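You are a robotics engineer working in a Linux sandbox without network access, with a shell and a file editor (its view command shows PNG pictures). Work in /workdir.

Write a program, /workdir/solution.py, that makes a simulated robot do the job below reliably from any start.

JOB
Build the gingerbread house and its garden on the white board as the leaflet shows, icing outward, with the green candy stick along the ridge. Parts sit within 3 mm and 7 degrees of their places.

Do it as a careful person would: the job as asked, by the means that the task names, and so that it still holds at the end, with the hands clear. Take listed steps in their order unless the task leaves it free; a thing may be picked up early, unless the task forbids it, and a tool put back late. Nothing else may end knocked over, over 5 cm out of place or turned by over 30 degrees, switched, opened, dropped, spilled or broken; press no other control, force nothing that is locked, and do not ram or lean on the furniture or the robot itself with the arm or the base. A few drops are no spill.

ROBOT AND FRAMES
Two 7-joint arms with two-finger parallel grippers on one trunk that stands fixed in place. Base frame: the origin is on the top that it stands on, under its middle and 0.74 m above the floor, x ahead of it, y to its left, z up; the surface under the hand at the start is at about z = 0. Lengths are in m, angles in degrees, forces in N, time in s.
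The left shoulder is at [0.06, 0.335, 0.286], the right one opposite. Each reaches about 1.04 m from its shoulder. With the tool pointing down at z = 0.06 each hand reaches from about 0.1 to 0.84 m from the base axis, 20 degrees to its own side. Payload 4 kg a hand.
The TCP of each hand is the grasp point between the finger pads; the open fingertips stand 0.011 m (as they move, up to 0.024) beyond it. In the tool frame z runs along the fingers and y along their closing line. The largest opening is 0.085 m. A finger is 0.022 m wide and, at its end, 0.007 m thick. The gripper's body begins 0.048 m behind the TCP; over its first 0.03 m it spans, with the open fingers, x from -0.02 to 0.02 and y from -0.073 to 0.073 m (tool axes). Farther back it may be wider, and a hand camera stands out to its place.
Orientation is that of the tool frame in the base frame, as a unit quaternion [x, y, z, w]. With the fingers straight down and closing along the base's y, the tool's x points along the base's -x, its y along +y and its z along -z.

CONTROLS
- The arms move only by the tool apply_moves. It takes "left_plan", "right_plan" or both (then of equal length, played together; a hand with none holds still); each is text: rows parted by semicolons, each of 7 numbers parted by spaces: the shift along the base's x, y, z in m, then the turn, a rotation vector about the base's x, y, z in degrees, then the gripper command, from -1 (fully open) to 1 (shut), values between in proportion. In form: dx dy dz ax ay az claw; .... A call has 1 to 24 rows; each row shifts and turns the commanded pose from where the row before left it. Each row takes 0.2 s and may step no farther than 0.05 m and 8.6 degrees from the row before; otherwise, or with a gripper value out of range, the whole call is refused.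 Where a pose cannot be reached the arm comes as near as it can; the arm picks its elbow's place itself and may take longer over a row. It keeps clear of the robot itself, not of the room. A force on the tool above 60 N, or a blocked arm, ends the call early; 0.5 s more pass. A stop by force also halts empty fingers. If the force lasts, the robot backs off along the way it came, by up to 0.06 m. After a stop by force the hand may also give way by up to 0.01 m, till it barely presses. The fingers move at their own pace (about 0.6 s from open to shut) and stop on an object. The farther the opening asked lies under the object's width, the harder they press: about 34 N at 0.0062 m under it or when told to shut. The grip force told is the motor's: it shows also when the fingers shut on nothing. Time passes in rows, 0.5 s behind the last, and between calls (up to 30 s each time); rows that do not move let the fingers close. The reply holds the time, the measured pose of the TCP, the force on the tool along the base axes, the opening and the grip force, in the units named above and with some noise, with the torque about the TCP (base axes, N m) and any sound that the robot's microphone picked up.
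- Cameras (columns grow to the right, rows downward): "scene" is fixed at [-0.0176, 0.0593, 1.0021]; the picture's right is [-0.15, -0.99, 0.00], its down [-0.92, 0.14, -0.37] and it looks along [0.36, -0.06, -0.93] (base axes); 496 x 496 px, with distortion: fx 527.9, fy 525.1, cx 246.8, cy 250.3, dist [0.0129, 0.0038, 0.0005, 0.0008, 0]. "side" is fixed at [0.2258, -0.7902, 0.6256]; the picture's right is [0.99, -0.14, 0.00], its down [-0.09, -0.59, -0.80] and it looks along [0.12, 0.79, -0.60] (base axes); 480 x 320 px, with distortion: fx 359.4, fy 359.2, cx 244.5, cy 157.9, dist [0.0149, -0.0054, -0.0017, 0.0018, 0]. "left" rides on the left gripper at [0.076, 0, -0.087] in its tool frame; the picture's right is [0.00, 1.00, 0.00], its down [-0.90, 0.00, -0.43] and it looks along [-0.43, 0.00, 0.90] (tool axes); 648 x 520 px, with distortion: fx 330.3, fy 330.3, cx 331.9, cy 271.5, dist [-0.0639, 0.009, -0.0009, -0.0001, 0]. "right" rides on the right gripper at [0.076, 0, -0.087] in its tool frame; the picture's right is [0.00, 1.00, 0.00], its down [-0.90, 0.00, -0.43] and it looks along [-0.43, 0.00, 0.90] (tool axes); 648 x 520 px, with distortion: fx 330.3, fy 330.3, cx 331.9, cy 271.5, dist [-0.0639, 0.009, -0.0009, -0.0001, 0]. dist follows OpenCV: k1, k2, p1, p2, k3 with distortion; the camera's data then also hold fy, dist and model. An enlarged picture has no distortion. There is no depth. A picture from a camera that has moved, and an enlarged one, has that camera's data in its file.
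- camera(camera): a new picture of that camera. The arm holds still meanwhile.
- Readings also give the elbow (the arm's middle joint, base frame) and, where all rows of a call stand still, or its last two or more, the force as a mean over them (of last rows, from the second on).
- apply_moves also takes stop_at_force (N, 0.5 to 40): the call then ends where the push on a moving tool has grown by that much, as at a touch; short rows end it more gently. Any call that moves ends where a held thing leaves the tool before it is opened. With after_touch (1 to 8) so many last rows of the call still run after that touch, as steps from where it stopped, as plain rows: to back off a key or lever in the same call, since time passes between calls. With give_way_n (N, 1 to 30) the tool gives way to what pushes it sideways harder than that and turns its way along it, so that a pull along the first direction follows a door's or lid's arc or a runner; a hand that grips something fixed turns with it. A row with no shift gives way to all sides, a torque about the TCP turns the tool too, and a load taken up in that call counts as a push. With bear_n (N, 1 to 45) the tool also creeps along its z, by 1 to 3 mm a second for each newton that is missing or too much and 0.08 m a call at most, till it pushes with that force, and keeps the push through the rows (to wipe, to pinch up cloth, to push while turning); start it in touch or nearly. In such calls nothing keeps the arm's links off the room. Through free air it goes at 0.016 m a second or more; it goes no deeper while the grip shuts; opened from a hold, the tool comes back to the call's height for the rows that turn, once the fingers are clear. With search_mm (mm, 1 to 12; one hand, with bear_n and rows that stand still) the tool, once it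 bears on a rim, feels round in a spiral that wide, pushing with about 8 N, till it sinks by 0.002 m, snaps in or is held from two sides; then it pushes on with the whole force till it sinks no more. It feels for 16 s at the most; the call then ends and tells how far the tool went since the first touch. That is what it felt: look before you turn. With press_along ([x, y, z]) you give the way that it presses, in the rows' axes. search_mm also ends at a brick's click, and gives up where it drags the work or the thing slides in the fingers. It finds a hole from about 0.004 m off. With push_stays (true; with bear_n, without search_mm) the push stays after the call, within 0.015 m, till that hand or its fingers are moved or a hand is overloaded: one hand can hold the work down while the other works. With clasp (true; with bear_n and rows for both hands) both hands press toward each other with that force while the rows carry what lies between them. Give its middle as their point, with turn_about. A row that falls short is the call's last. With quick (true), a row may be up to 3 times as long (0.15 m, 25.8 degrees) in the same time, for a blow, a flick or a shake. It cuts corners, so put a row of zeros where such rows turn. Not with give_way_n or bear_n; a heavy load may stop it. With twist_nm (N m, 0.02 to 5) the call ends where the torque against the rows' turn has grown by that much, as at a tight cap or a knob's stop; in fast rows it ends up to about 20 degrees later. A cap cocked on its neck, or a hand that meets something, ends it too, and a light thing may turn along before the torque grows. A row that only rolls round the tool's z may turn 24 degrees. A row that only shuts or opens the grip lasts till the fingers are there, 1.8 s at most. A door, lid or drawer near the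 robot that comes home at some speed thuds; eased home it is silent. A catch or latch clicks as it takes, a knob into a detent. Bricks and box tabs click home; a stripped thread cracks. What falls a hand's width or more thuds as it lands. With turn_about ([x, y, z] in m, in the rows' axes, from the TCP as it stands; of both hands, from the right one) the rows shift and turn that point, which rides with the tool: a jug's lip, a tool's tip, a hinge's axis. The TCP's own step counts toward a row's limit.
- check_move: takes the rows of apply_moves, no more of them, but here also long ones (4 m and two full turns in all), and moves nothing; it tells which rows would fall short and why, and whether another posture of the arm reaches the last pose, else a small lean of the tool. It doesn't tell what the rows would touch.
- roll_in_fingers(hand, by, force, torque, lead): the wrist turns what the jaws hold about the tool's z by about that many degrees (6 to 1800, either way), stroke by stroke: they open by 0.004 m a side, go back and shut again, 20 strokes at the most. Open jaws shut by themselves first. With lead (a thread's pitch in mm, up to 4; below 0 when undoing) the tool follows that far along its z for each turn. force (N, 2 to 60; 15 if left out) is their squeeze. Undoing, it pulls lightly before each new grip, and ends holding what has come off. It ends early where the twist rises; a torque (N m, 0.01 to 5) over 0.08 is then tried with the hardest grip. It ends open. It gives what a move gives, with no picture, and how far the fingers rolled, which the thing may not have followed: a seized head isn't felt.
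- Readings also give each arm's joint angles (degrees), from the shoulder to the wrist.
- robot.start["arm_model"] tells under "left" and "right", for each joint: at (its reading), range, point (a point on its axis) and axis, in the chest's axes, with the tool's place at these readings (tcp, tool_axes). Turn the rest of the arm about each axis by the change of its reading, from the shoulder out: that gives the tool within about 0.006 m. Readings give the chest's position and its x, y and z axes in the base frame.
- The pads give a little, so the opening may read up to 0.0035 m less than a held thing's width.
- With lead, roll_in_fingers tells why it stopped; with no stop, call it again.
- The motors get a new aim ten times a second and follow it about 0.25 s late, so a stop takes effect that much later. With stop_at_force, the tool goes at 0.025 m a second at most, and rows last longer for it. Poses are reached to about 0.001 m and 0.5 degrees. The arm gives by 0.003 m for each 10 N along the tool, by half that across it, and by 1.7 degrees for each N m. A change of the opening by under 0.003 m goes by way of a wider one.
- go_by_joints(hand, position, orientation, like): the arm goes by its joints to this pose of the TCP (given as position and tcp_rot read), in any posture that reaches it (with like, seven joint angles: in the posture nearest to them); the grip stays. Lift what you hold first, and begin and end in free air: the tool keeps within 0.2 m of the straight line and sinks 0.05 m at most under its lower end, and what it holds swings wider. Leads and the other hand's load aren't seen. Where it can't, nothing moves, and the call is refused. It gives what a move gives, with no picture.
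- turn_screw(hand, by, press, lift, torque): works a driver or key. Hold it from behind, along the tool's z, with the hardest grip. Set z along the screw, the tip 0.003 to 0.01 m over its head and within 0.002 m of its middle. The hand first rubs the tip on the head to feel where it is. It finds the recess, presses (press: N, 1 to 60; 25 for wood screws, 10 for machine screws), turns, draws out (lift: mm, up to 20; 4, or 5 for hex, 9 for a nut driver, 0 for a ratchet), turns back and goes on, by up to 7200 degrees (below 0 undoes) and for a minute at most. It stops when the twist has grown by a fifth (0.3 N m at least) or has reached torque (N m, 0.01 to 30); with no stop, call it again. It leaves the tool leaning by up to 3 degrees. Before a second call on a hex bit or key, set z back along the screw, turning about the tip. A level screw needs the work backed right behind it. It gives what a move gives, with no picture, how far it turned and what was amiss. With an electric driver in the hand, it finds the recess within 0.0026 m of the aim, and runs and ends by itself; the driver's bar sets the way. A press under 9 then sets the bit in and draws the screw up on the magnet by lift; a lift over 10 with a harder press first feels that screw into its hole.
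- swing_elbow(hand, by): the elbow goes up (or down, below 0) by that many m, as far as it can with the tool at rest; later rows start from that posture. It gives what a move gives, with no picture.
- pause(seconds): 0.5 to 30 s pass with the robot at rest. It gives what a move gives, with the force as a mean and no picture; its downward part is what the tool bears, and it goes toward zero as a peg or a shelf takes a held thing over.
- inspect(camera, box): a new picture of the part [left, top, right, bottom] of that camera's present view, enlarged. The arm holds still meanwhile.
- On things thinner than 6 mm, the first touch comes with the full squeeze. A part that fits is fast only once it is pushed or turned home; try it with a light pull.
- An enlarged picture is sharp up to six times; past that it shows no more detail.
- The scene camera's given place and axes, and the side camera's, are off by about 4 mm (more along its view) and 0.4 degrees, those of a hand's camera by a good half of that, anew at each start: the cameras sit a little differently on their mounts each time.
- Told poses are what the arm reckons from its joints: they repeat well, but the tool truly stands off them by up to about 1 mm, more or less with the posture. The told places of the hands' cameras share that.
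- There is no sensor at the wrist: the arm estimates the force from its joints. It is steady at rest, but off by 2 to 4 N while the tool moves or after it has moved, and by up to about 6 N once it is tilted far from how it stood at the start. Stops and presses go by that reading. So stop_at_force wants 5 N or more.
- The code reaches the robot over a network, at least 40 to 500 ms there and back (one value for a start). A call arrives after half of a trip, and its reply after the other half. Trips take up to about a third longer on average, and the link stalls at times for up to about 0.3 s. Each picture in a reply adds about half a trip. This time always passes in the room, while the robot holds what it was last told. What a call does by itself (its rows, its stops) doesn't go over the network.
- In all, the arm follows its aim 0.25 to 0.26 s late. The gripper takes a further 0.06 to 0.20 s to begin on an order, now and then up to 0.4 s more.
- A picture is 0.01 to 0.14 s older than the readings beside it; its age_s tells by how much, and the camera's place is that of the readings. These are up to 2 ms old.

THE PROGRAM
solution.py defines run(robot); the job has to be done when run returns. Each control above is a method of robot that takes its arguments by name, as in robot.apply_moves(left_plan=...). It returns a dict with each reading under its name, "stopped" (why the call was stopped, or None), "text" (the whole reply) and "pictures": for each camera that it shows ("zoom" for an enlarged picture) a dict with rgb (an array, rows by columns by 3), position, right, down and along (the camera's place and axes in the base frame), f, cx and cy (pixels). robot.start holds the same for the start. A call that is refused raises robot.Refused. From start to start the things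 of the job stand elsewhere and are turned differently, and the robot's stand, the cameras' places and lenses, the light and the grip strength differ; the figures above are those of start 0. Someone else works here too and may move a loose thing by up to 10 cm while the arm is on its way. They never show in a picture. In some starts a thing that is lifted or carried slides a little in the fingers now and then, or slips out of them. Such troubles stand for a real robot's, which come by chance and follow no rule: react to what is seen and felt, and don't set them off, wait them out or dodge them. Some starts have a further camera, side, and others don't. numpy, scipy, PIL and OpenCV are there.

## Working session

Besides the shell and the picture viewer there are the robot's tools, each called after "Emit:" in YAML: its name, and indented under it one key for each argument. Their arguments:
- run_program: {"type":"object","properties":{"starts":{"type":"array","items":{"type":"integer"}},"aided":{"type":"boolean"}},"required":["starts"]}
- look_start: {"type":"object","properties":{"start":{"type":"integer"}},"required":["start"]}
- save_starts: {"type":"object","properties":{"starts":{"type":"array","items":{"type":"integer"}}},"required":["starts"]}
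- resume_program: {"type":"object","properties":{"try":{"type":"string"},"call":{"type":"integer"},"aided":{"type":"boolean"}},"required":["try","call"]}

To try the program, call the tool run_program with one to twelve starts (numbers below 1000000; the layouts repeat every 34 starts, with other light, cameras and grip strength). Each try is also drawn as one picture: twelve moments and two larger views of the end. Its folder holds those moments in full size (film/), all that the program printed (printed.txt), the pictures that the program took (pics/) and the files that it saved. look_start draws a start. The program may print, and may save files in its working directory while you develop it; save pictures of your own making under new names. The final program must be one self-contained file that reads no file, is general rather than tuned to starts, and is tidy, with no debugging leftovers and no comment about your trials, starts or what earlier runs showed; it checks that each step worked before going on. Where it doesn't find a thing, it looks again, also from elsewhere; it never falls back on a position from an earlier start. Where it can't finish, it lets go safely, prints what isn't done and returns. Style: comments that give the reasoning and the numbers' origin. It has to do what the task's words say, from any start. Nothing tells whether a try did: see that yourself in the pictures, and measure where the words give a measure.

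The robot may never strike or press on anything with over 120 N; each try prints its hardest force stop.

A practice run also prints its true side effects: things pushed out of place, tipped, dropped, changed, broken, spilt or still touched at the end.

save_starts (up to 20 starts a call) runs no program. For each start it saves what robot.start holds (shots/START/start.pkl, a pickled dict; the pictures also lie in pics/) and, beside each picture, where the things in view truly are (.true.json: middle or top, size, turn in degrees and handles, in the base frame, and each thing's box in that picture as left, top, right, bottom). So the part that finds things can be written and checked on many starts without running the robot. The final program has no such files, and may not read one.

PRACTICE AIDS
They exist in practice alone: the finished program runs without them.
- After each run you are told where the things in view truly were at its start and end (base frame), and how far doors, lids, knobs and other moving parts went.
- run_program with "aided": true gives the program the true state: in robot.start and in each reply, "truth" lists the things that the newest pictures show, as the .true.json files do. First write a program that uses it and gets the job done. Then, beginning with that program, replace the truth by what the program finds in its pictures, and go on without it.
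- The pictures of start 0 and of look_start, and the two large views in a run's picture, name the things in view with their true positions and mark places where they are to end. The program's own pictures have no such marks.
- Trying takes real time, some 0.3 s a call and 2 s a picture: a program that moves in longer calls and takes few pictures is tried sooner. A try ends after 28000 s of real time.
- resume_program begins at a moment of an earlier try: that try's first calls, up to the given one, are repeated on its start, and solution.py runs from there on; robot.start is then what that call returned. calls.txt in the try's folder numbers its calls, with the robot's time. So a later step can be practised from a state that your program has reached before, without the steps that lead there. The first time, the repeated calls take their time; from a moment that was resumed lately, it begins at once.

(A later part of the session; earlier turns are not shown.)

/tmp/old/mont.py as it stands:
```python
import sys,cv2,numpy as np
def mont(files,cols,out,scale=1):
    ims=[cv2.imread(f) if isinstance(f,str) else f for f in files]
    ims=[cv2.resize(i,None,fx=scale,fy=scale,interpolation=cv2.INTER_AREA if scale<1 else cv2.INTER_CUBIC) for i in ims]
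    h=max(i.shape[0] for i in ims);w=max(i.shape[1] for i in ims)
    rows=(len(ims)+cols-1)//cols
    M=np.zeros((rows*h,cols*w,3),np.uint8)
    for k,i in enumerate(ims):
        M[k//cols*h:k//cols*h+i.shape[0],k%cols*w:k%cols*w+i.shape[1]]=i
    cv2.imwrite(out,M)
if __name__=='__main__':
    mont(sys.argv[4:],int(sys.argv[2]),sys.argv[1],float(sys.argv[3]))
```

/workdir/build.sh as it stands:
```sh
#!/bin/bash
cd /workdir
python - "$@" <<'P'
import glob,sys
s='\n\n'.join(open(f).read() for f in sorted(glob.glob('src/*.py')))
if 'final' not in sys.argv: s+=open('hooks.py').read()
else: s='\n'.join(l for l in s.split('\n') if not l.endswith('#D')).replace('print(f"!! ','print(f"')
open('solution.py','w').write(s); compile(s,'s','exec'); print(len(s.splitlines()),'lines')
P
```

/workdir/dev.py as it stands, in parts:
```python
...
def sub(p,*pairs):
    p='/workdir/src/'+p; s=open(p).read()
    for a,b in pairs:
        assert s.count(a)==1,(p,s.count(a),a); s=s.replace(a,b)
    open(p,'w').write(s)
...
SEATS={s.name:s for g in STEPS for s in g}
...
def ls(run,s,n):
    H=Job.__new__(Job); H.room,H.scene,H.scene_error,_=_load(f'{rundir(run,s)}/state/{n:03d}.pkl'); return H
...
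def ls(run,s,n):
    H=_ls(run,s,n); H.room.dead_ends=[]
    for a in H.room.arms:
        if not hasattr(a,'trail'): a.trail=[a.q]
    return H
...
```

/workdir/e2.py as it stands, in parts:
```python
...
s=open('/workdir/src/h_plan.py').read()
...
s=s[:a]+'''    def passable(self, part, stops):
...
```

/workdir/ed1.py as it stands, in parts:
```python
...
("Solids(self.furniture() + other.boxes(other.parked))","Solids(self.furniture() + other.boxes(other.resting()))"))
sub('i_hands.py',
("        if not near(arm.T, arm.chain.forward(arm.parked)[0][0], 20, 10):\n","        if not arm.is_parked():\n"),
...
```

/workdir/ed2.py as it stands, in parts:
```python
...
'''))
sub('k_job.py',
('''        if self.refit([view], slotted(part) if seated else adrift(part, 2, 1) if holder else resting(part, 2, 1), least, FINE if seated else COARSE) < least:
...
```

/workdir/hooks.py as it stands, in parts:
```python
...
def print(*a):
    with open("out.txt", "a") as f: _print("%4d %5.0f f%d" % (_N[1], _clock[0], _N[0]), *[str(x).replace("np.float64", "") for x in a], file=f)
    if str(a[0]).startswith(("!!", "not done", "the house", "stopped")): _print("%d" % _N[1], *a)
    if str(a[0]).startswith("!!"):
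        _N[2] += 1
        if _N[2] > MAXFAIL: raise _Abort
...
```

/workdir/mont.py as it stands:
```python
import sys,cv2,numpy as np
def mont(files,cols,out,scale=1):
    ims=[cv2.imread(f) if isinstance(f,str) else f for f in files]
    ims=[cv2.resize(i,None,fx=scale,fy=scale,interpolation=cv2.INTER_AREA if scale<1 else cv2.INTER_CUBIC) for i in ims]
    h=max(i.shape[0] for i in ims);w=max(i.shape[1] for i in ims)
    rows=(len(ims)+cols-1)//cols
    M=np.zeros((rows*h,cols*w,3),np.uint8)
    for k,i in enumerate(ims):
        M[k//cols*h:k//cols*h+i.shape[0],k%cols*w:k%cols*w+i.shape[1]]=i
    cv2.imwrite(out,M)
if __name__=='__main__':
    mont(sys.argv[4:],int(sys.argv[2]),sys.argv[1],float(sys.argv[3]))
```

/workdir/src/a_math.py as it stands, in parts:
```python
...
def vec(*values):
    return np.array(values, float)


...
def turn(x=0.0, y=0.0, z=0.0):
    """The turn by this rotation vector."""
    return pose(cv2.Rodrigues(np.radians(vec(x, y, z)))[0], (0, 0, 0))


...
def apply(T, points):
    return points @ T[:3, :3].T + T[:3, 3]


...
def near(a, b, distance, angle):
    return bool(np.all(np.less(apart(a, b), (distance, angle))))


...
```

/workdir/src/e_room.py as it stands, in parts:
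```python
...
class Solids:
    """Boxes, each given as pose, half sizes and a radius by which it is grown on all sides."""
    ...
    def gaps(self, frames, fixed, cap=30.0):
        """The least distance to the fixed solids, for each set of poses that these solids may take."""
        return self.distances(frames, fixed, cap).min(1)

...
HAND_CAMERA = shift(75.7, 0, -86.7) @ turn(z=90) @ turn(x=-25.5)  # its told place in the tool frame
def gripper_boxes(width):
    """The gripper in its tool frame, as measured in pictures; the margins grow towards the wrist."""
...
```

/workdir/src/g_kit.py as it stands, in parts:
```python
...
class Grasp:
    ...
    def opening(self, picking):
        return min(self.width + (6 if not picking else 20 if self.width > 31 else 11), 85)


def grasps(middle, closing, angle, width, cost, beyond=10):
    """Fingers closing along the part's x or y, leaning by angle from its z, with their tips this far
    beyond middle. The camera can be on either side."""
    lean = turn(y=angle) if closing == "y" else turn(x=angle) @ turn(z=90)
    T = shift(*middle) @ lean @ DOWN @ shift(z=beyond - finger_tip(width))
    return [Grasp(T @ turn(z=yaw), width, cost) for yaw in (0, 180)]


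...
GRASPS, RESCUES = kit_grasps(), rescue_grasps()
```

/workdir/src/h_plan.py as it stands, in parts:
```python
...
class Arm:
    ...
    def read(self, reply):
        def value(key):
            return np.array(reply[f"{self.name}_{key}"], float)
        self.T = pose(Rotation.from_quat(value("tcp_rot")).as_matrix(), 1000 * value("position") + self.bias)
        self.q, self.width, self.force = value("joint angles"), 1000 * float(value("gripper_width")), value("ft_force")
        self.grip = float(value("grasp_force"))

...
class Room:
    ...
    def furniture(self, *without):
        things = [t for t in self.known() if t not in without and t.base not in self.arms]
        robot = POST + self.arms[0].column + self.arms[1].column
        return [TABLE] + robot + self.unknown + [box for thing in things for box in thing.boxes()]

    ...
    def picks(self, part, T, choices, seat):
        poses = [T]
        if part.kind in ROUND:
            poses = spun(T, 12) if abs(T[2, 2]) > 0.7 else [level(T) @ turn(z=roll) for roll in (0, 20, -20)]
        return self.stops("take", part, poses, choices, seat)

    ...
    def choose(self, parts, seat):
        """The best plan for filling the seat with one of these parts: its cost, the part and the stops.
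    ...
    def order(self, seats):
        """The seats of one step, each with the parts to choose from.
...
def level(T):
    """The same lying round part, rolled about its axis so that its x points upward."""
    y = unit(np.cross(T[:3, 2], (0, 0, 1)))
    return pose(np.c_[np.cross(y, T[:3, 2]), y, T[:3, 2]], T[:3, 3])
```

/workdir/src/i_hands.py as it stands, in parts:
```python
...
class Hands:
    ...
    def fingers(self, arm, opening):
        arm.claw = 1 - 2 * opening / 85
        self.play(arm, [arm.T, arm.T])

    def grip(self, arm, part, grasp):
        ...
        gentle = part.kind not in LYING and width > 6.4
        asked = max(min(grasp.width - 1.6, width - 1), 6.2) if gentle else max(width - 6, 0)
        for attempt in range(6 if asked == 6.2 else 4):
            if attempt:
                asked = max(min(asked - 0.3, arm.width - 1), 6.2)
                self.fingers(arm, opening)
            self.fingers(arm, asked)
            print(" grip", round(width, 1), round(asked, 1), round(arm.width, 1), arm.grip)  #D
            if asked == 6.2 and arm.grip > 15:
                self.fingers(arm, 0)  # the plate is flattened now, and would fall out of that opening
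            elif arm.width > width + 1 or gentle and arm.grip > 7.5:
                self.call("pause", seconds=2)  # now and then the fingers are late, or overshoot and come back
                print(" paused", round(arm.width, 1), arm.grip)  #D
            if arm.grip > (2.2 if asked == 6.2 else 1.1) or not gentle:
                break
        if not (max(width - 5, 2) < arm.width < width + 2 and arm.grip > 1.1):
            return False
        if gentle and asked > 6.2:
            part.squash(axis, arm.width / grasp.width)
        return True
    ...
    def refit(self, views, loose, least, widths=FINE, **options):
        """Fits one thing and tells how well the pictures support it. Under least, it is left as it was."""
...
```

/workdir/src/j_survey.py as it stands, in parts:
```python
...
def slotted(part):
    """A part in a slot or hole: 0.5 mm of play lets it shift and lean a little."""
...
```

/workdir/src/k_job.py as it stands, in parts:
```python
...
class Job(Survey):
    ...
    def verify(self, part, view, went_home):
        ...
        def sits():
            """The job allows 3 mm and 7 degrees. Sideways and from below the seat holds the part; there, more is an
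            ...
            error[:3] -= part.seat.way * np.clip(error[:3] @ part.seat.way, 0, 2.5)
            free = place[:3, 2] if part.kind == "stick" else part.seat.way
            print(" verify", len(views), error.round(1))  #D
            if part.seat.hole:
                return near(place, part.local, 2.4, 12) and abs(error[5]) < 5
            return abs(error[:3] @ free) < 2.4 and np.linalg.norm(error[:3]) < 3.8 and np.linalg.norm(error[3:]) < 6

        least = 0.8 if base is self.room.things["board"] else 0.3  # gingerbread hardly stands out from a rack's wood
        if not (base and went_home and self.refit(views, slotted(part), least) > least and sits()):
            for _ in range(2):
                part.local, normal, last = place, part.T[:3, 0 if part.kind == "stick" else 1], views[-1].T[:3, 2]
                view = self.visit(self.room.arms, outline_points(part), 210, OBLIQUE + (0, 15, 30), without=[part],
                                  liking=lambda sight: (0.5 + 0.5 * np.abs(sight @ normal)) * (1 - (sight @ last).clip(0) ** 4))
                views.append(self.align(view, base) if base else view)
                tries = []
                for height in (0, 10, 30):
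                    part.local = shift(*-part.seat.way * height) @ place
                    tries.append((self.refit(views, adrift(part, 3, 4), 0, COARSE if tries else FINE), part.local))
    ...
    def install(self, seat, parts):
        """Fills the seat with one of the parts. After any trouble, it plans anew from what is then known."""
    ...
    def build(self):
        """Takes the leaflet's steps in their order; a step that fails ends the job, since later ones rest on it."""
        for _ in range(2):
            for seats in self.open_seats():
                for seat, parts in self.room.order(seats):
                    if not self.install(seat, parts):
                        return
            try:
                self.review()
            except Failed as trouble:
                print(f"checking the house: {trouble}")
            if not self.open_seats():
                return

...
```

```bash
cd /workdir; export OMP_NUM_THREADS=1; cat src/g_kit.py; cat > t108.py <<'E'
from dev import *
H=ls(41,419,292); room=H.room
p=[p for p in room.parts if p.kind=='stick'][0]; seat=SEATS['candy stick']
print(p.T.round(2), p.seat.name, p.base.kind)
st=room.picks(p,p.T,GRASPS['stick'],p.seat); print(len(st))
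fixed=Solids(room.furniture(p))
for g in GRASPS['stick']:
    for roll in (0,):
        T=level(p.T)@turn(z=roll)@g.T
        a=[Solids(gripper_boxes(w)) for w in (g.width,g.opening(False),g.opening(True))]
        gs=[s.gaps(T@s.T,fixed)[0] for s in a]
        if max(gs)>-3: print(g.T[:3,2].round(2),apply(g.T,vec(0,0,24)).round(),g.width,g.opening(False),g.opening(True),np.round(gs,1))
E
python t108.py
```

```text
# ---------------------------------------------------------------- where the parts go, and how they can be held

ROUND = ("stick", "lollipop")  # their turn about their own axis means nothing
# How the candy lies on a level surface; the lollipop rests on its head and the end of its stick.
LYING = {"stick": [shift(65, 0, 5.5) @ turn(y=-90)], "lollipop": [shift(40, 0, 2.5) @ turn(y=-81)],
         "cane": [shift(50, 0, 4) @ turn(y=-90) @ turn(z=roll) for roll in (90, -90)]}
FLAT = [shift(z=PLATE) @ turn(x=angle) for angle in (90, -90)]  # and a plate


class Seat:
    """A place for a part on a base (None: the table): its poses there (more than one if it is symmetric),
    for how many mm it is guided on its way in, and that way. releases tell how far off its place it may
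    be let go, to settle by its own weight; the first is the best."""

    def __init__(self, name, kind, poses, depth, way=(0, 0, -1), releases=(np.eye(4),), base="board"):
        self.name, self.kind, self.poses, self.depth = name, kind, poses, depth
        self.way, self.releases, self.base = vec(*way), releases, base
        self.hole = kind in LYING and depth > 10


def spun(T, count):
    return [T @ turn(z=360 * k / count) for k in range(count)]


HOUSE = shift(-25, 25)  # the middle of the house on the board
HOLE_DEPTH = 15
HOVER = 22  # a part is lined up this far before the point where its seat begins to guide it
HALF_IN = (np.eye(4), shift(z=5))  # a plate that is half way in its slot drops home by itself


def roof_seat(name, yaw):
    # The lugs are centred 54 mm down the slope, and the holes 36.7 mm over the roof's lower edge.
    slope = HOUSE @ turn(z=yaw) @ SLOPE
    lying = pose(vec((0, 0, -1), (1, 0, 0), (0, -1, 0)), (54 + 36.7, 0, PLATE))
    # Once the other roof is on, the lower finger has to stay above that one. The roof is then let go resting on
    # the gables' eaves, 79.2 mm down the slope, with its upper edge raised and the lugs half way in its holes.
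    raised = slope @ shift(79.2 - 0.6) @ turn(y=12.5) @ shift(-79.2) @ inv(slope)
    return Seat(name, "roof", [slope @ lying], 10, -slope[:3, 2], (np.eye(4), raised))


# The stick lies in the groove between the roofs' upper edges, where there is no room for the fingers.
RIDGE = [HOUSE @ flat(0, 0, yaw, 111.5) @ turn(y=-90) @ shift(z=-65) for yaw in (90, -90)]

# The leaflet's steps in their order, in the board's frame; the front of the house looks along -y.
STEPS = [
    [Seat("left wall", "wall", [flat(-65, 25, -90)], 10), Seat("right wall", "wall", [flat(15, 25, 90)], 10)],
    [Seat("window gable", "window gable", [flat(-25, 70, 180)], 59),
     Seat("door gable", "door gable", [flat(-25, -20, 0)], 59)],
    [Seat("door", "door", [flat(-25, -30, 0)], 10, releases=HALF_IN)],
    [Seat("tabbed tree half", "tabbed tree", spun(shift(85, 35), 2), 10)],
    [Seat("pointed tree half", "pointed tree", spun(flat(85, 35, 90), 2), 62)],
    [roof_seat("left roof", 180), roof_seat("right roof", 0)],
    [Seat("candy stick", "stick", RIDGE, 2, releases=[shift(z=4.5)])],
    [Seat("left fence", "fence", spun(shift(-79, -82), 2), 10),
     Seat("right fence", "fence", spun(shift(29, -82), 2), 10)],
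    [Seat("left cane", "cane", [flat(-55, -58, 180, -HOLE_DEPTH)], HOLE_DEPTH),
     Seat("right cane", "cane", [flat(5, -58, 0, -HOLE_DEPTH)], HOLE_DEPTH),
     Seat("lollipop", "lollipop", spun(shift(95, -60, -HOLE_DEPTH), 12), HOLE_DEPTH)],
]


def rack_seat(rack, kind, T):
    return Seat(f"its place in the {rack}", kind, [T], 18 if kind in LYING else 11, base=rack)


def openings_for(kind):
    """The slots and holes in which a part of this kind can stand."""
    corners, seats = SHAPES[kind].corners, []
    bottom = corners[:, 2].min()
    foot = np.abs(corners[corners[:, 2] < bottom + 5, 0]).max()
    for base in SLOTS:
        if kind in LYING:
            depth = HOLE_DEPTH if base == "board" else 18
            seats += [Seat(f"a hole of the {base}", kind, spun(shift(x, y, -depth), 8), depth, base=base)
                      for x, y, radius in HOLES[base] if 0 < radius - foot < 1]
        else:
            seats += [Seat(f"a slot of the {base}", kind, spun(flat(x, y, yaw, 0 if bottom < -5 else -11), 2), 11,
                           releases=HALF_IN, base=base) for x, y, yaw, half in SLOTS[base] if half > foot]
    return seats


class Grasp:
    """The tool's pose in a part's frame, the part's width there, and how much less it is liked than the best."""

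    def __init__(self, T, width, cost):
        self.T, self.width, self.cost = T, width, cost

    def opening(self, picking):
        return min(self.width + (6 if not picking else 20 if self.width > 31 else 11), 85)


def grasps(middle, closing, angle, width, cost, beyond=10):
    """Fingers closing along the part's x or y, leaning by angle from its z, with their tips this far
    beyond middle. The camera can be on either side."""
    lean = turn(y=angle) if closing == "y" else turn(x=angle) @ turn(z=90)
    T = shift(*middle) @ lean @ DOWN @ shift(z=beyond - finger_tip(width))
    return [Grasp(T @ turn(z=yaw), width, cost) for yaw in (0, 180)]


def fan(middle, closing, angles, width, cost=0.0, beyond=10):
    """Upright is best: the arm reaches that most easily, and the pads then square the part's weight."""
    return [g for a in angles for g in grasps(middle, closing, a, width, cost + abs(a) / 50, beyond)]


def fallen(z, width, angles=(45, 60, 90), gaps=(1, 2.2), half=PLATE, T=np.eye(4), cost=1.5):
    """Grasps across a part that lies flat and is twice half thick. The fingers end gaps over the ground, at
    this z of the part."""
    found = []
    for angle, side, gap in itertools.product(angles, (1, -1), gaps):
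        c, s = np.cos(np.radians(angle)), np.sin(np.radians(angle))
        found += grasps((0, 0, z - 14 * c), "x", angle * side, width, cost + gap, (half - gap - 8.5 * abs(c)) / s)
    return [Grasp(T @ g.T, width, g.cost) for g in found]


def kit_grasps():
    leans, thick = (0, 15, -15, 30, -30, 45, -45, 60, -60), 2 * PLATE
    gables = fan((0, 0, 85), "y", leans, thick)
    for side in (1, -1):
        gables += fan((15 * side, 0, 72), "y", (30 * side, 45 * side, 60 * side), thick, 0.2)
    # No finger fits between the door and its gable, so the door goes in held by its two side edges.
    doors = fan((0, 0, 33), "y", leans, thick) + fan((0, 0, 22), "x", (0, -15, -30, -45), 32, 0.5, 4)
    for angle, z in ((15, 7), (17, 7), (22, 8), (30, 10)):
        # The pads' nearest corners end 2.2 mm before the gable, which hides the door from a camera on its side.
        before, over = grasps((0, 4.5 - 11 * np.cos(np.radians(angle)), z), "x", angle, 32, angle / 50, 0)
        over.cost += 2
        doors += [before, over]
    # The fingers must not reach the roofs beside the stick: their lowest corner is 5 mm under its axis.
    sticks = []
    for angle in (35, 45, 55, 70, 90):
        c, s = np.cos(np.radians(angle)), np.sin(np.radians(angle))
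        sticks += grasps((0, 0, 78), "y", angle, 11, abs(angle - 50) / 40, (5 - 11 * c) / s)
    # A lollipop's thin stick gets the full squeeze, which can crack it, so the head is taken where there is room.
    # With the pads 4 mm off the head's middle, one finger can come down right beside the stick.
    # The fingers stay 1.5 mm over the table that it lies on.
    lollipops = []
    for angle, (twist, off) in itertools.product((30, 45, 60, 75, 90, 105, 120, 135),
                                                 ((0, 0), (35, 0), (-35, 0), (52, 4), (-52, 4))):
        over, under = (Grasp(shift(z=67) @ turn(x=twist) @ g.T, 26, 1.5 + abs(twist) / 70 + off / 4)
                       for g in grasps(apply(turn(y=angle), vec(-off, 0, 0)), "y", angle, 26, 0, 5))
        over.cost += 0.7 * (twist != 0 or angle < 60)  # the head or a finger then hides the stick from the camera
        lollipops += [over, under]
    for angle, z, beyond in ((45, 31, 1), (52, 35, 2), (60, 38, 3), (68, 40, 4.5), (80, 41, 6), (120, 35, 6), (150, 20, 6)):
        lollipops += grasps((0, 0, z), "y", angle, 5, 12 + abs(angle - 60) / 30, beyond)
    # The roof leaves no room for a finger behind a cane, so it goes in held across its hook. The roof ends 15 mm
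    # from its middle. The farther the pads reach past that middle, the more it can turn before it falls out.
    canes = fan((10, 0, 70), "y", leans, 8) + fan((0, 0, 33), "y", (-60, -80), 8, 0, 3)
    for side in (1, -1):
        for (angle, beyond), reach in itertools.product(((8, 8), (15, 9), (22, 9), (30, 8), (45, 6)), (8.5, 6)):
            middle = apply(shift(11, 0, 63.5) @ turn(x=angle * side), vec(0, (reach - 11) * side, 0))
            across = grasps(middle, "x", angle * side, 30.4, 0.3 + angle / 50 + (8.5 - reach) / 5, beyond)
            # Taken askew, it can be got out again when its hook has come to point at the roof.
            canes += across + [Grasp(shift(11) @ turn(z=twist) @ shift(-11) @ g.T, 29.8, g.cost + 4)
                               for g in across for twist in (11, -11) if 10 <= angle <= 30 and reach == 6]
        # A cane that lies is taken by its shaft, with 1.2 mm between the fingers and the table.
        for angle, beyond in ((45, -4.8), (60, -1.7), (90, 2.8)):
            canes += grasps((0, 0, 24), "x", angle * side, 8, 4, beyond)
    return {
        # Off its middle, a wall leaves room for the knuckles beside the peak of the gable behind it.
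        # One that has fallen is spanned from its tab to its top, and then passed to the other hand.
        "wall": ([g for x in (0, 26, -26) for g in fan((x, 0, 49), "y", leans, thick, abs(x) / 80)]
                 + [g for x in (10, -10) for g in fallen(0, 69, [90], T=shift(x, 0, 24.5) @ turn(y=90))]),
        "door gable": gables, "window gable": gables, "door": doors + fallen(18, 32),
        "roof": fan((0, 0, 76), "y", leans + (24, -24), thick),
        "stick": sticks, "lollipop": lollipops,
        # Off its middle, a fence leaves room for the fingers' links beside the roof.
        "fence": ([g for x, z in ((0, 22), (14, 26), (-14, 26)) for g in fan((x, 0, z), "y", leans, thick, abs(x) / 40)]
                  + fan((0, 0, 22), "x", (0, 20, -20, 35, -35), 56, 1.8, 8) + fallen(13, 56)),
        "tabbed tree": fan((0, 0, 48), "y", leans, thick) + fallen(25, 49.4),
        # The fingers come down onto the other half, which is 62 mm high.
        "pointed tree": (fan((0, 0, 64), "y", (0,), thick, 0, 0) + fan((0, 0, 65.5), "y", (15, -15), thick, 0.2, 0)
                         + fan((0, 0, 67.5), "y", (30, -30), thick, 0.4, 0) + fallen(25, 49.4)),
        "cane": canes,
    }


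def rescue_grasps():
    """Further grasps, from all sides, for a part that has fallen among other things."""
    angles = (25, 45, 65, 90, 115, 135, 155)
    return {"cane": [g for z in (5, 15, 25, 35, 45) for g in fallen(z, 8, angles, [1.2], 4, cost=4)],
            "stick": [g for z in (6, 25, 45, 65, 85, 105, 124) for g in fallen(z, 11, angles, [1.2], 5.5, turn(z=90), 4)],
            "door": [g for z in (6, 26) for g in fallen(z, 32, angles, [1], cost=4)] + fallen(0, 56, [90], T=shift(z=18) @ turn(y=90), cost=4),
            "fence": fallen(13, 56, (25, 115, 135, 155), [1], cost=4) + fallen(0, 44, angles, [1], T=shift(z=12) @ turn(y=90), cost=4),
            "tabbed tree": fallen(0, 72, [90], T=shift(z=26) @ turn(y=90), cost=4) + fallen(25, 49.4, (115, 135), cost=4),
            "wall": [g for x in (10, -10) for g in fallen(0, 69, (55, 125), T=shift(x, 0, 24.5) @ turn(y=90), cost=4)],
            "door gable": [g for x in (34.5, -34.5) for g in fallen(15, 43, [90], T=shift(x), cost=4)]}


GRASPS, RESCUES = kit_grasps(), rescue_grasps()
[[  -0.06    0.97   -0.24  291.76]
 [  -0.01    0.24    0.97 -194.86]
 [   1.      0.06    0.    132.61]
 [   0.      0.      0.      1.  ]] candy stick board
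0
[-0.57  0.   -0.82] [ 4.  0. 84.] 11 17 22 [-0.7  1.4  3.3]
[-0.57  0.   -0.82] [ 4.  0. 84.] 11 17 22 [-0.7  1.4  3.3]
[-0.71  0.   -0.71] [ 3.  0. 81.] 11 17 22 [-0.7  1.5  3.3]
[-0.71  0.   -0.71] [ 3.  0. 81.] 11 17 22 [-0.7  1.5  3.3]
[-0.82  0.   -0.57] [ 2.  0. 79.] 11 17 22 [-0.9  1.3  3.1]
[-0.82  0.   -0.57] [ 2.  0. 79.] 11 17 22 [-0.9  1.3  3.1]
[-0.94  0.   -0.34] [-1.  0. 78.] 11 17 22 [-1.3  0.8  2.8]
[-0.94  0.   -0.34] [-1.  0. 78.] 11 17 22 [-1.3  0.8  2.8]
[-1.  0. -0.] [-4.  0. 78.] 11 17 22 [-1.9  0.2  2.2]
[-1.  0. -0.] [-4.  0. 78.] 11 17 22 [-1.9  0.2  2.2]
```

```bash
cd /workdir; python - <<'E'
import glob,re
for f in sorted(glob.glob('runs/0[34][0-9]_*/out.txt')):
    n=int(f[5:8])
    if n<35: continue
    L=open(f).read().splitlines()
    idx=[i for i,l in enumerate(L) if 'plan candy stick' in l]
    if not idx: continue
    i=idx[-1]; seg=[]
    for l in L[i:]:
        if ' plan ' in l and 'candy stick' not in l: break
        seg.append(l)
    g=lambda k:[l[l.index(k)+len(k):].strip() for l in seg if k in l]
    print(f[5:17], L[i][L[i].index('[('):][-45:], '| board', (g('refit board') or [''])[0][:40], '| held', [h[:18] for h in g(' held ')][-1:], '| in', (g(' in ') or [''])[-1][:24], '| v', (g('verify 1') or [''])[0][:20])
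E
```

```text
037_start104 stick')] 11 [-0.71  0.   -0.71] [ 3.  0. 81.] | board 0.99 353 [ 0.5  1.1  0.5  0.2  0.1 -0.1] | held ['0.99 186 1.2 2.3 F'] | in -1.6 [ 0.   0.4  1.  -0. | v [ 0.   0.7 -0.2 -0.3
037_start107 stick')] 11 [-0.71  0.   -0.71] [ 3.  0. 81.] | board 1.0 357 [-1.4  0.8  1.3  0.3 -0.2  0.1] | held ['0.9 216 0.7 1.5 Fa'] | in -1.3 [-0.1 -0.2  1.4 -0. | v [-0.1  0.3  0.2 -0.1
037_start110 stick')] 11 [-0.82  0.   -0.57] [ 2.  0. 79.] | board 1.0 466 [ 0.1 -1.1 -0.8 -0.2  0.5  0.1] | held ['0.97 90 0.5 0.6 Fa'] | in -1.4 [-0.3 -0.4  1.  -0. | v [ 0.1 -0.1  0.1  1. 
037_start113 stick')] 11 [-0.71  0.   -0.71] [ 3.  0. 81.] | board 1.0 421 [ 0.  -0.2  0.5 -0.3  0.1 -0.3] | held ['0.89 80 0.6 0.2 Fa'] | in -0.5 [-0.5  0.5  0.7  0. | v [-0.3 -0.9  0.3  0.2
037_start116 stick')] 11 [-0.71  0.   -0.71] [ 3.  0. 81.] | board 1.0 433 [-0.1  2.   2.5  0.2  0.  -0.2] | held ['1.0 87 0.5 0.4 Fal'] | in -1.4 [-0.8 -0.1  1.3  0. | v [ 0.  -1.6  0.4 -0.1
037_start119 stick')] 11 [-0.71  0.   -0.71] [ 3.  0. 81.] | board 1.0 433 [-0.4  1.   0.5  0.3  0.   0.2] | held ['1.0 68 0.7 0.2 Fal'] | in -1.8 [-0.2 -0.3  1.3 -0. | v [-0.1 -1.   0.4  0. 
037_start122 stick')] 11 [-0.71  0.   -0.71] [ 3.  0. 81.] | board 0.99 628 [ 0.6 -0.6 -0.4 -0.2  0.1  0.1] | held ['0.98 194 1.1 1.7 F'] | in -0.6 [ 0.2  0.   0.7 -0. | v [ 0.   0.4 -0.   0.4
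037_start123 stick')] 11 [-0.82  0.   -0.57] [ 2.  0. 79.] | board 0.99 405 [ 1.2  0.  -0.   0.  -0.2  0.1] | held ['0.98 198 1.1 0.6 F'] | in -0.8 [-0.2 -0.1  0.7 -0. | v [ 0.  -0.1 -0.2 -0.4
037_start128 stick')] 11 [-0.71  0.   -0.71] [ 3.  0. 81.] | board 1.0 365 [ 0.2  1.5  0.9  0.  -0.1 -0.1] | held ['0.97 209 0.5 1.5 F'] | in -0.8 [-0.4 -0.4  0.6 -0. | v [-0.  -0.3 -0.1 -0.3
037_start130 stick')] 11 [-0.82  0.   -0.57] [ 2.  0. 79.] | board 1.0 827 [ 0.7 -0.9 -0.9  0.  -0.1  0. ] | held ['1.0 197 0.8 0.1 Fa'] | in -0.4 [ 0.1 -0.3  0.3  0. | v [-0.1 -0.5 -0.1  0.3
037_start132 stick')] 11 [-0.82  0.   -0.57] [ 2.  0. 79.] | board 1.0 442 [-3.2  0.4  0.1  0.3  0.4  0.2] | held ['1.0 103 0.3 0.4 Fa'] | in -0.1 [-0.1  0.6 -0.1  0. | v [-0.1  0.8  0.4 -0.2
037_start135 stick')] 11 [-0.82  0.   -0.57] [ 2.  0. 79.] | board 0.99 419 [ 1.  -1.4  0.4 -0.1 -0.3 -0.1] | held ['1.0 103 0.5 1.6 Fa'] | in -1.1 [ 0.5 -0.3  1.1 -0. | v [-0.   1.7  0.4 -0.2
038_start107 stick')] 11 [-0.71  0.   -0.71] [ 3.  0. 81.] | board 0.99 365 [-0.9 -0.3  1.1  0.2 -0.1  0.3] | held ['0.9 214 0.9 1.3 Fa'] | in -0.7 [ 0.1  1.1  0.7 -0. | v [-0.   0.3  0.1 -0.2
038_start113 stick')] 11 [-0.71  0.   -0.71] [ 3.  0. 81.] | board 1.0 425 [-0.2 -1.2 -0.3 -0.3  0.1 -0.3] | held ['0.92 80 0.4 0.4 Fa'] | in -1.7 [ 0.3 -0.4  1.4 -0. | v [-0.2 -0.   0.3  0.1
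038_start122 stick')] 11 [-0.71  0.   -0.71] [ 3.  0. 81.] | board 0.99 637 [ 1.1 -0.  -0.  -0.1  0.1  0.2] | held ['1.0 191 1.0 0.4 Fa'] | in 0.1 [-0.   0.6  0.  -0.1 | v [-0.   0.8 -0.   0.3
038_start130 stick')] 11 [-0.82  0.   -0.57] [ 2.  0. 79.] | board 1.0 818 [ 0.6 -0.6 -0.4 -0.  -0.  -0.1] | held ['1.0 198 0.7 0.2 Fa'] | in -0.1 [ 0.1 -0.1  0.3 -0. | v [ 0.  -0.5 -0.   0.3
038_start306 stick')] 11 [-0.71  0.   -0.71] [ 3.  0. 81.] | board 0.99 657 [-1.1  0.6  0.4 -0.1  0.2  0.1] | held ['0.97 206 0.8 2.4 F'] | in -1.4 [ 0.4  0.8  1.   0. | v [ 0.   0.4 -0.1  0.4
038_start310 stick')] 11 [-0.82  0.   -0.57] [ 2.  0. 79.] | board 1.0 845 [ 1.2 -0.4 -0.1 -0.1 -0.  -0. ] | held ['0.99 204 1.1 0.6 F'] | in -1.7 [-0.2  0.3  1.3 -0. | v [-0.  -0.  -0.2  0.3
038_start313 stick')] 11 [-0.71  0.   -0.71] [ 3.  0. 81.] | board 1.0 431 [ 0.4 -0.5  1.2  0.1  0.3  0. ] | held ['0.94 55 0.4 0.3 Fa'] | in -0.7 [-0.1  0.5  0.9  0. | v [-0.1 -1.5  0.3  0.4
038_start315 stick')] 11 [-0.71  0.   -0.71] [ 3.  0. 81.] | board 1.0 375 [ 0.2 -0.6 -0.2 -0.  -0.1 -0.2] | held ['0.99 210 0.5 1.5 F'] | in -1.0 [ 0.1  0.6  1.1 -0. | v [ 0.2 -0.5  0.1 -0.1
038_start319 stick')] 11 [-0.71  0.   -0.71] [ 3.  0. 81.] | board 0.99 653 [ 0.  -0.5  0.7  0.2  0.2 -0. ] | held ['1.0 193 1.1 0.4 Fa'] | in -0.8 [-0.3  0.2  1.  -0. | v [ 0.1 -0.4  0.   0.3
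038_start325 stick')] 11 [-0.71  0.   -0.71] [ 3.  0. 81.] | board 0.98 367 [-0.2 -0.7  0.3  0.  -0.   0.2] | held ['0.97 187 1.3 2.3 F'] | in -0.3 [0.7 0.4 0.6 0.  0. | v [-0.  -0.3  0.  -0.2
038_start330 stick')] 11 [-0.82  0.   -0.57] [ 2.  0. 79.] | board 1.0 454 [ 0.7 -0.9  0.8 -0.1 -0.1 -0.1] | held ['1.0 109 0.2 0.3 Fa'] | in -0.8 [ 1.2  0.8  0.9 -0. | v [-0.2 -1.9  0.1  0.8
038_start333 stick')] 11 [-0.71  0.   -0.71] [ 3.  0. 81.] | board 0.99 379 [-2.3  3.4 -0.5  0.2  0.1  0.4] | held ['0.92 206 1.5 2.5 F'] | in -0.8 [-0.1  0.1  0.7 -0. | v [ 0.   1.   0.  -0.3
039_start107 stick')] 11 [-0.71  0.   -0.71] [ 3.  0. 81.] | board 0.99 363 [-1.2  1.2  0.8  0.4 -0.1  0.2] | held ['0.99 213 1.4 2.1 F'] | in -1.7 [ 0.1  0.3  1.7  0. | v [-0.1  0.4  0.2 -0. 
039_start113 stick')] 11 [-0.71  0.   -0.71] [ 3.  0. 81.] | board 1.0 419 [ 0.2 -0.3 -0.8 -0.3  0.2 -0.3] | held ['0.89 79 0.7 0.1 Fa'] | in -1.8 [-0.2 -0.3  1.6 -0. | v [-0.2 -0.   0.2  0.2
039_start330 stick')] 11 [-0.82  0.   -0.57] [ 2.  0. 79.] | board 1.0 453 [ 1.  -0.9  1.3 -0.1 -0.2  0.1] | held ['1.0 111 0.1 0.2 Fa'] | in -1.4 [-0.3 -0.3  1.5 -0. | v [ 0.  -0.1 -0.   0.9
039_start341 stick')] 11 [-0.71  0.   -0.71] [ 3.  0. 81.] | board 1.0 402 [ 0.3 -0.   0.8 -0.1 -0.2 -0.3] | held ['1.0 65 0.6 0.4 Fal'] | in -1.3 [0.2 0.2 0.8 0.  0. | v [-0.2  1.7  0.4 -0.1
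039_start343 stick')] 11 [-0.71  0.   -0.71] [ 3.  0. 81.] | board 1.0 434 [ 0.1 -0.8  0.7 -0.2  0.1 -0.1] | held ['1.0 86 0.4 0.5 Fal'] | in -1.1 [ 0.2 -0.6  1.2  0. | v [-0.2 -1.7  0.5  0.2
039_start346  stick')] 10.9 [-0.8  0.  -0.6] [ 0.  0. 79.] | board 0.99 763 [ 0.4 -0.1 -0.  -0.1  0.1 -0. ] | held ['1.0 208 0.6 0.4 Fa'] | in 0.9 [ 0.   0.5  0.2 -0.6 | v [ 0.1 -0.  -0.1  0.3
039_start350 ick')] 10.8 [-0.83  0.   -0.56] [ 1. -0. 80.] | board 1.0 824 [-0.7 -0.   0.4  0.1 -0.   0. ] | held ['1.0 217 0.4 1.0 Fa'] | in -0.8 [ 0.8  0.1  1.1 -0. | v [ 0.1  0.4  0.1  0.2
039_start355 stick')] 11 [-0.71  0.   -0.71] [ 3.  0. 81.] | board 0.99 573 [ 1.3  0.4  0.3  0.  -0.1 -0.1] | held [] | in  | v 
039_start358 stick')] 11 [-0.71  0.   -0.71] [ 3.  0. 81.] | board 0.99 385 [-0.9  0.7  0.2  0.  -0.2 -0. ] | held ['1.0 209 1.7 1.3 Fa'] | in -1.0 [ 0.2 -0.3  0.8 -0. | v [-0.   0.5 -0.2 -0.3
040_start377 stick')] 11 [-0.71  0.   -0.71] [ 3.  0. 81.] | board 1.0 430 [-0.2 -0.4  0.7  0.1  0.1 -0.2] | held ['1.0 81 0.4 0.2 Fal'] | in -1.0 [ 0.3 -0.6  1.3  0. | v [-0.2 -1.6  0.5 -0. 
040_start380 stick')] 11 [-0.82  0.   -0.57] [ 2.  0. 79.] | board 1.0 807 [-0.5 -4.4 -0.3 -0.5  0.2 -0.4] | held ['1.0 198 1.5 1.5 Fa'] | in -0.8 [-0.2 -0.1  0.8  0. | v [ 0.   0.4 -0.1  0.3
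040_start386 stick')] 11 [-0.82  0.   -0.57] [ 2.  0. 79.] | board 0.99 397 [-0.5 -0.6  0.9  0.1  0.   0. ] | held ['1.0 217 0.4 1.0 Fa'] | in -0.7 [-0.6 -0.1  0.7 -0. | v [-0.1 -0.3 -0.3 -0.5
040_start389 stick')] 11 [-0.71  0.   -0.71] [ 3.  0. 81.] | board 1.0 425 [0.1 0.6 1.  0.4 0.2 0.4] | held ['1.0 62 0.5 0.2 Fal'] | in -0.9 [ 0.2 -0.6  0.8  0. | v [-0.1 -1.4  0.5  0.1
040_start390 stick')] 11 [-0.71  0.   -0.71] [ 3.  0. 81.] | board 1.0 412 [-1.9  2.   1.4  0.2  0.1  0.1] | held ['0.95 55 0.3 0.5 Fa'] | in -1.0 [-0.   0.   0.9 -0. | v [-0.1  1.6  0.6 -0.2
040_start392 stick')] 11 [-0.71  0.   -0.71] [ 3.  0. 81.] | board 1.0 374 [ 1.6 -2.8 -0.6 -0.1 -0.3 -0.4] | held ['1.0 216 1.1 1.1 Fa'] | in -1.5 [-0.4  0.4  0.9  0. | v [ 0.1 -0.4 -0.  -0.2
040_start396 ick')] 10.7 [-0.94 -0.   -0.34] [ 1. -0. 77.] | board 1.0 753 [ 0.3  1.7 -0.2 -0.1 -0.3  0.1] | held ['0.96 142 0.8 2.4 F'] | in -0.7 [-0.2 -0.5  0.9 -0. | v [ 0.  -0.7  0.3  0.2
040_start397 stick')] 11 [-0.82  0.   -0.57] [ 2.  0. 79.] | board 0.99 401 [ 1.9 -0.1  0.  -0.2 -0.   0.1] | held ['0.99 191 1.3 0.1 F'] | in -0.8 [0.1 0.6 0.7 0.1 0. | v [-0.  -0.3 -0.2 -0.4
040_start399 stick')] 11 [-0.94  0.   -0.34] [-1.  0. 78.] | board 1.0 741 [ 2.   0.1  1.4 -0.1  0.2  0.2] | held ['1.0 146 0.8 0.3 Fa'] | in -0.1 [-0.2 -0.1  0.4  0. | v [-0.1 -1.   0.2  0.2
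040_start403 stick')] 11 [-0.82  0.   -0.57] [ 2.  0. 79.] | board 0.98 407 [-1.3 -1.7  0.7  0.1 -0.3 -0.2] | held ['0.96 223 0.4 0.4 F'] | in -0.3 [ 0.2  0.5  0.4 -0. | v [ 0.1  0.5 -0.1 -0.3
040_start405 stick')] 11 [-0.71  0.   -0.71] [ 3.  0. 81.] | board 1.0 400 [-0.3 -0.7  0.6  0.1  0.2  0.2] | held ['0.86 65 0.3 0.3 Fa'] | in -2.2 [-0.2  0.9  1.5  0. | v [-0.   0.3  0.1 -0.6
041_start408 stick')] 11 [-0.71  0.   -0.71] [ 3.  0. 81.] | board 1.0 656 [ 0.5 -1.   0.7 -0.3 -0.2  0. ] | held ['0.99 212 0.9 1.8 F'] | in 0.0 [-0.1  0.  -0.1 -0.1 | v [ 0.1 -0.5  0.   0.3
041_start409 stick')] 11 [-0.71  0.   -0.71] [ 3.  0. 81.] | board 1.0 404 [-1.1 -1.8  2.  -0.3 -0.3 -0.3] | held ['1.0 70 1.0 0.6 Fal'] | in -0.8 [-0.5 -0.3  0.8  0. | v [-0.3  0.9  0.3 -0.2
041_start410 stick')] 11 [-0.71  0.   -0.71] [ 3.  0. 81.] | board 1.0 405 [-0.2 -1.2  0.4 -0.2 -0.1 -0. ] | held ['1.0 72 0.2 0.5 Fal'] | in -1.5 [-0.5 -0.1  1.5  0. | v [-0.1  1.1  0.3 -0.1
041_start412 stick')] 11 [-0.82  0.   -0.57] [ 2.  0. 79.] | board 1.0 800 [ 1.5 -0.3  0.1 -0.2  0.  -0.2] | held ['1.0 210 1.4 0.1 Fa'] | in -2.0 [ 0.5  0.3  1.6 -0. | v [-0.  -0.5  0.   0.4
041_start413 stick')] 11 [-0.71  0.   -0.71] [ 3.  0. 81.] | board 1.0 381 [ 1.5  1.5  0.9  0.2 -0.1  0.3] | held ['0.92 214 0.5 1.3 F'] | in -0.4 [ 0.8  0.3  0.6  0. | v [-0.1 -0.2  0.2 -0. 
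041_start415 stick')] 11 [-0.71  0.   -0.71] [ 3.  0. 81.] | board 1.0 424 [-0.3  2.2  1.5  0.3  0.2 -0.1] | held ['1.0 65 0.6 0.1 Fal'] | in -0.6 [-0.3 -0.2  1.1  0. | v [-0.1 -0.4  0.1  0.6
041_start416 stick')] 11 [-0.82  0.   -0.57] [ 2.  0. 79.] | board 1.0 450 [0.5 2.2 1.5 0.  0.1 0.2] | held ['0.98 111 0.7 0.2 F'] | in -1.5 [ 0.6 -0.   1.  -0. | v [ 0.1 -0.5  0.   1. 
041_start417 stick')] 11 [-0.71  0.   -0.71] [ 3.  0. 81.] | board 1.0 360 [-2.2  2.2 -0.   0.1 -0.  -0.1] | held ['1.0 191 0.7 0.9 Fa'] | in -0.5 [ 0.6 -0.5  0.9  0. | v [ 0.1 -0.3  0.  -0.3
041_start418 stick')] 11 [-0.71  0.   -0.71] [ 3.  0. 81.] | board 0.99 656 [ 0.7  0.2  0.1  0.1 -0.1 -0. ] | held ['0.99 193 1.0 0.6 F'] | in 0.4 [ 0.2 -0.2 -0.2 -0.1 | v [ 0.   0.1  0.1  0.2
041_start419 stick')] 11 [-0.71  0.   -0.71] [ 3.  0. 81.] | board 0.98 433 [-0.5 -1.9  1.3 -0.2  0.  -0.1] | held ['0.96 80 0.8 0.2 Fa'] | in -1.6 [-0.   0.8  1.4 -0. | v [-0.1 -2.5  0.5  0.1
041_start421 stick')] 11 [-0.71  0.   -0.71] [ 3.  0. 81.] | board 0.99 666 [-0.2 -0.6 -0.   0.1  0.   0.2] | held ['0.99 217 0.5 0.5 F'] | in -1.5 [-0.3  0.2  2.  -0. | v [ 0.  -0.   0.   0.2
041_start432 stick')] 11 [-0.82  0.   -0.57] [ 2.  0. 79.] | board 1.0 456 [-0.9 -0.7  0.7  0.1 -0.1  0. ] | held ['1.0 104 0.5 1.2 Fa'] | in -1.3 [ 0.6  0.   1.2 -0. | v [-0.  -1.1  0.   1. 
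```

```bash
cd /workdir; export OMP_NUM_THREADS=1; awk '$1>=336 && $1<=366' runs/041_start417/out.txt | cut -c1-190 | grep -v "refit"; echo; awk '$1>=376 && $1<=410' runs/041_start432/out.txt | cut -c1-190| grep -v refit; cat > t108.py <<'E'
from dev import *
H=ls(41,419,292); room=H.room
p=[p for p in room.parts if p.kind=='stick'][0]; seat=SEATS['candy stick']
fixed=Solids(room.furniture(p))
for angle in (35,45,55,70,90):
  c,s=np.cos(np.radians(angle)),np.sin(np.radians(angle)); r=[]
  for d in (5,3.5,3,2.5,2,1.5):
    g=grasps((0,0,78),'y',angle,11,0,(d-11*c)/s)[0]
    T=level(p.T)@g.T; a=Solids(gripper_boxes(11)); r.append(a.gaps(T@a.T,fixed)[0])
  print(angle,np.round(r,1), [round((level(p.T)@g.T@HAND_CAMERA)[2,3]) for g in grasps((0,0,78),'y',angle,11,0,0)])
E
python t108.py; grep -n "def finger_tip" -A42 src/*.py | cut -d- -f3- | head -70
```

```text
 337   657 f125  verify 1 [-2.1  0.3  0.  -0.4 -2.9 -0.3]
 337   657 f125  verify 1 [-2.1  0.3  0.  -0.4 -2.9 -0.3]
 337   657 f125 plan right cane 2.6 [('leave', 'left', 'right cane')] 30.4 [ 0.    0.14 -0.99] [11. -4. 55.]
 348   696 f128  at [ 0.2  0.8  0.3 -0.3 -0.3 -0.1]
 349   697 f128  grip 30.4 24.4 30.0 18.3
 350   700 f128 !! right cane: no free way for the left arm
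 357   716 f128 over board 0.95 0.95 [3. 0.]
 357   716 f128 over large rack 1.0 1.0 [3. 1.]
 357   716 f128 over small rack 1.0 1.0 [5. 0.]
 357   716 f128 over leaflet 1.0 1.0 [1. 0.]
 357   716 f128 plan right cane 3.0 [('leave', 'left', 'right cane')] 30.0 [-0.    0.14 -0.99] [11. -4. 54.]
 362   736 f131  held 0.88 121 0.6 1.4 False
 365   741 f131   line [0 0 0] [-0.3 -0.2  0.3]

 378   670 f152  verify 2 [ 2.3 -1.3  0.   0.5  2.5 -3.9]
 378   670 f152 plan left cane 6.1 [('leave', 'right', 'left cane')] 30.4 [ 0.   -0.14 -0.99] [11.  4. 55.]
 388   720 f155  at [-0.  -0.   0.3  0.1  0.  -0. ]
 389   721 f155  grip 30.4 24.4 29.9 16.2
 390   724 f155 !! left cane: no free way for the right arm
 395   730 f155 over board 0.94 0.96 [6. 1.]
 395   730 f155 over large rack 1.0 1.0 [5. 0.]
 395   730 f155 over small rack 0.97 0.97 [3. 0.]
 395   730 f155 over leaflet 0.84 0.85 [1. 0.]
 395   730 f155 plan left cane 5.0 [('leave', 'right', 'left cane')] 29.9 [ 0.   -0.13 -0.99] [11.  4. 54.]
 399   750 f158  held 0.96 122 0.7 2.7 False
 404   756 f158   line [0 0 0] [-0.6  0.2 -0.4]
 406   758 f158  in 1.1 [-0.4 -0.1 -1.1 -0.4 -0.  -0.2]
 406   758 f159  held 0.9 78 0.3 1.2 False
 406   758 f161   rocked 0.86 [ 0.1 -3.6 -0.2 -2.3 -0.5  3.6]
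 407   758 f161   hook -3.7 -3.7
35 [-0.7  0.3  0.7  1.2  1.7  2.2] [135, 259]
45 [-0.7  0.4  0.8  1.2  1.7  2.2] [158, 265]
55 [-0.9  0.1  0.5  0.9  1.4  1.9] [181, 267]
70 [-1.3 -0.3  0.1  0.4  0.8  1.3] [211, 263]
90 [-1.9 -0.9 -0.5 -0.2  0.2  0.5] [244, 244]
src/b_shapes.py:194:def finger_tip(width):
    """How far the fingertips stand beyond the TCP: each finger swings on a link 57.1 mm long."""
    return np.sqrt(57.1 ** 2 - (width / 2 - 5) ** 2) - 32.5


def finger_links(width):
    """The inner and the outer link of the finger on the +y side: a frame with z along it, length and half width."""
    inner, tip = width / 2, finger_tip(width)
    elbow = (np.interp(width, (0, 25, 85), (55, 58, 61)), np.interp(width, (0, 25, 85), (-60, -66, -85)))
    for a, b, half in (((inner + 8.2, tip - 43), (13.2, -75), 19), ((inner + 25, tip - 49), elbow, 7.5)):
        y, z = np.subtract(b, a)
        yield shift(0, *a) @ turn(x=np.degrees(np.arctan2(-y, z))), np.hypot(y, z), half


def finger_pads(width):
    shape, tip = Shape(), finger_tip(width)
    outline = mirrored([(11, tip - 37.5)] + arc(6, tip - 5, 5, 0, 90, 4))
    for side in (1, -1):
        shape.prism([outline], 0.5, "dark", shift(y=side * (width / 2 + 0.5)))
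        shape.prism([outline], 2.8, "pad", shift(y=side * (width / 2 + 3.81)))
    return shape.finish()


def finger_bodies(width):
    """What else of the gripper its own camera sees; drawn a little large, since it only hides things."""
    shape, inner, tip = Shape(), width / 2, finger_tip(width)
    for side in (np.eye(4), turn(z=180)):
        shape.block((-8, inner + 6.5, tip - 45), (8, inner + 14, tip - 6), "dark", side)
        shape.block((-8, inner + 6.5, tip - 56), (8, inner + 31, tip - 38), "dark", side)
        for frame, length, half in finger_links(width):
            shape.block((-half, -7, -6), (half, 7, length + 6), "dark", side @ frame)
    return shape.block((-14, -25, -70), (14, 25, -45), "dark").finish()
```

```bash
cd /workdir; export OMP_NUM_THREADS=1; python - <<'E'
from dev import sub
sub('g_kit.py',('''    # The fingers must not reach the roofs beside the stick: their lowest corner is 5 mm under its axis.
    sticks = []
    for angle in (35, 45, 55, 70, 90):
        c, s = np.cos(np.radians(angle)), np.sin(np.radians(angle))
        sticks += grasps((0, 0, 78), "y", angle, 11, abs(angle - 50) / 40, (5 - 11 * c) / s)
''','''    # The fingers must not reach the roofs beside the stick: their lowest corner is 5 mm under its axis, or less
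    # to take it off the ridge again.
    sticks = []
    for angle, depth in [(a, 5) for a in (35, 45, 55, 70, 90)] + [(45, 3.1), (45, 2.6), (70, 2.2), (70, 1.7), (90, 1.2)]:
        c, s = np.cos(np.radians(angle)), np.sin(np.radians(angle))
        under, over = grasps((0, 0, 78), "y", angle, 11, abs(angle - 50) / 40 + 1.5 * (5 - depth), (depth - 11 * c) / s)
        under.cost += 2 * (angle < 60)  # the camera then looks along the ridge, and can't tell how far along it is
        sticks += [under, over]
'''))
sub('i_hands.py',('''            if asked == 6.2 and arm.grip > 15:
                self.fingers(arm, 0)  # the plate is flattened now, and would fall out of that opening
            elif arm.width > width + 1 or gentle and arm.grip > 7.5:
''','''            if asked == 6.2 and (arm.grip > 15 or arm.width < 6.1 and arm.grip < 2.2):
                self.fingers(arm, 0)  # the plate is flattened, and would fall out of that opening
            elif arm.width > width + 1 or gentle and arm.grip > 5.5:
'''))
sub('k_job.py',('''        if not (base and went_home and self.refit(views, slotted(part), least) > least and sits()):
''','''        clear = base and went_home and part.kind != "stick"  # an error of sight along the ridge would show in no other way
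        if not (clear and self.refit(views, slotted(part), least) > least and sits()):
'''),('''        """Takes the leaflet's steps in their order; a step that fails ends the job, since later ones rest on it."""
''','''        """Takes the leaflet's steps in their order. Later ones rest on earlier ones, so a step that fails ends the
        job, unless its part is in its seat and only just too far off."""
'''),('''                    if not self.install(seat, parts):
                        return
''','''                    if not (self.install(seat, parts)
                            or any(part.seat is seat and near(part.local, T, 4, 9) for part in parts for T in seat.poses)):
                        return
'''))
E
./build.sh; cat t61.py; cat > t108.py <<'E'
from dev import *
H=ls(41,419,292); room=H.room
p=[p for p in room.parts if p.kind=='stick'][0]; seat=SEATS['candy stick']
cost,part,stops=room.choose([p],seat)
print(cost,[(s.task,s.arm.name,s.grasp.cost,s.grasp.T[:3,2].round(2),round((s.T@s.grasp.T@HAND_CAMERA)[2,3])) for s in stops])
E
python t108.py
```

```text
2792 lines
from dev import *
from t6 import desc,virtual
def gap(room,part,stop):
    fixed=Solids(room.furniture(part,room.things['board'])[1:]); g=stop.grasp
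    outs=np.array([shift(*d)@stop.T@g.T for d in np.linspace(0,room.way_out(stop.seat),10)])
    S=Solids(gripper_boxes(g.width)); a=S.gaps(outs[:,None]@S.T,fixed).min()
    backs=np.array([stop.T@g.T@shift(z=-d) for d in np.linspace(0,60,10)])
    S=Solids(gripper_boxes(g.opening(False))); return min(a,S.gaps(backs[:,None]@S.T,fixed).min())
for s in map(int,sys.argv[1:]):
    room=true_room(s); board=room.things['board']; line=f'{s}:'; t=time.time()
    for step_ in STEPS:
        for seat,ps in room.order(step_):
            ps=[p for p in ps if not p.done]
            if not ps: line+=' none'; continue
            try:
                c,part,stops=room.choose(ps,seat); g=gap(room,part,stops[-1])
                extra=''
                if seat.name=='door': extra='B' if stops[-1].grasp.cost>2 else ''
                if c>5.5 or len(stops)>2 or g<5 and seat.kind in ('cane','fence','lollipop','wall') or extra: line+=f' [{seat.name[:9]} {c:.1f} '+','.join(desc(x) for x in stops[1::2])+f' g{g:.0f}{extra}]'
                virtual(room,part,seat,stops)
            except Failed as e:
                line+=f' !!{seat.name}'; ps[0].local=seat.poses[0]; ps[0].base=board; ps[0].seat=seat; ps[0].done=True
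    print(line,'%.0fs'%(time.time()-t),flush=True)
5.408576180201903 [('take', 'right', 2.9749999999999996, array([-0.71,  0.  , -0.71]), 270), ('leave', 'right', 2.9749999999999996, array([-0.71,  0.  , -0.71]), 274)]
```

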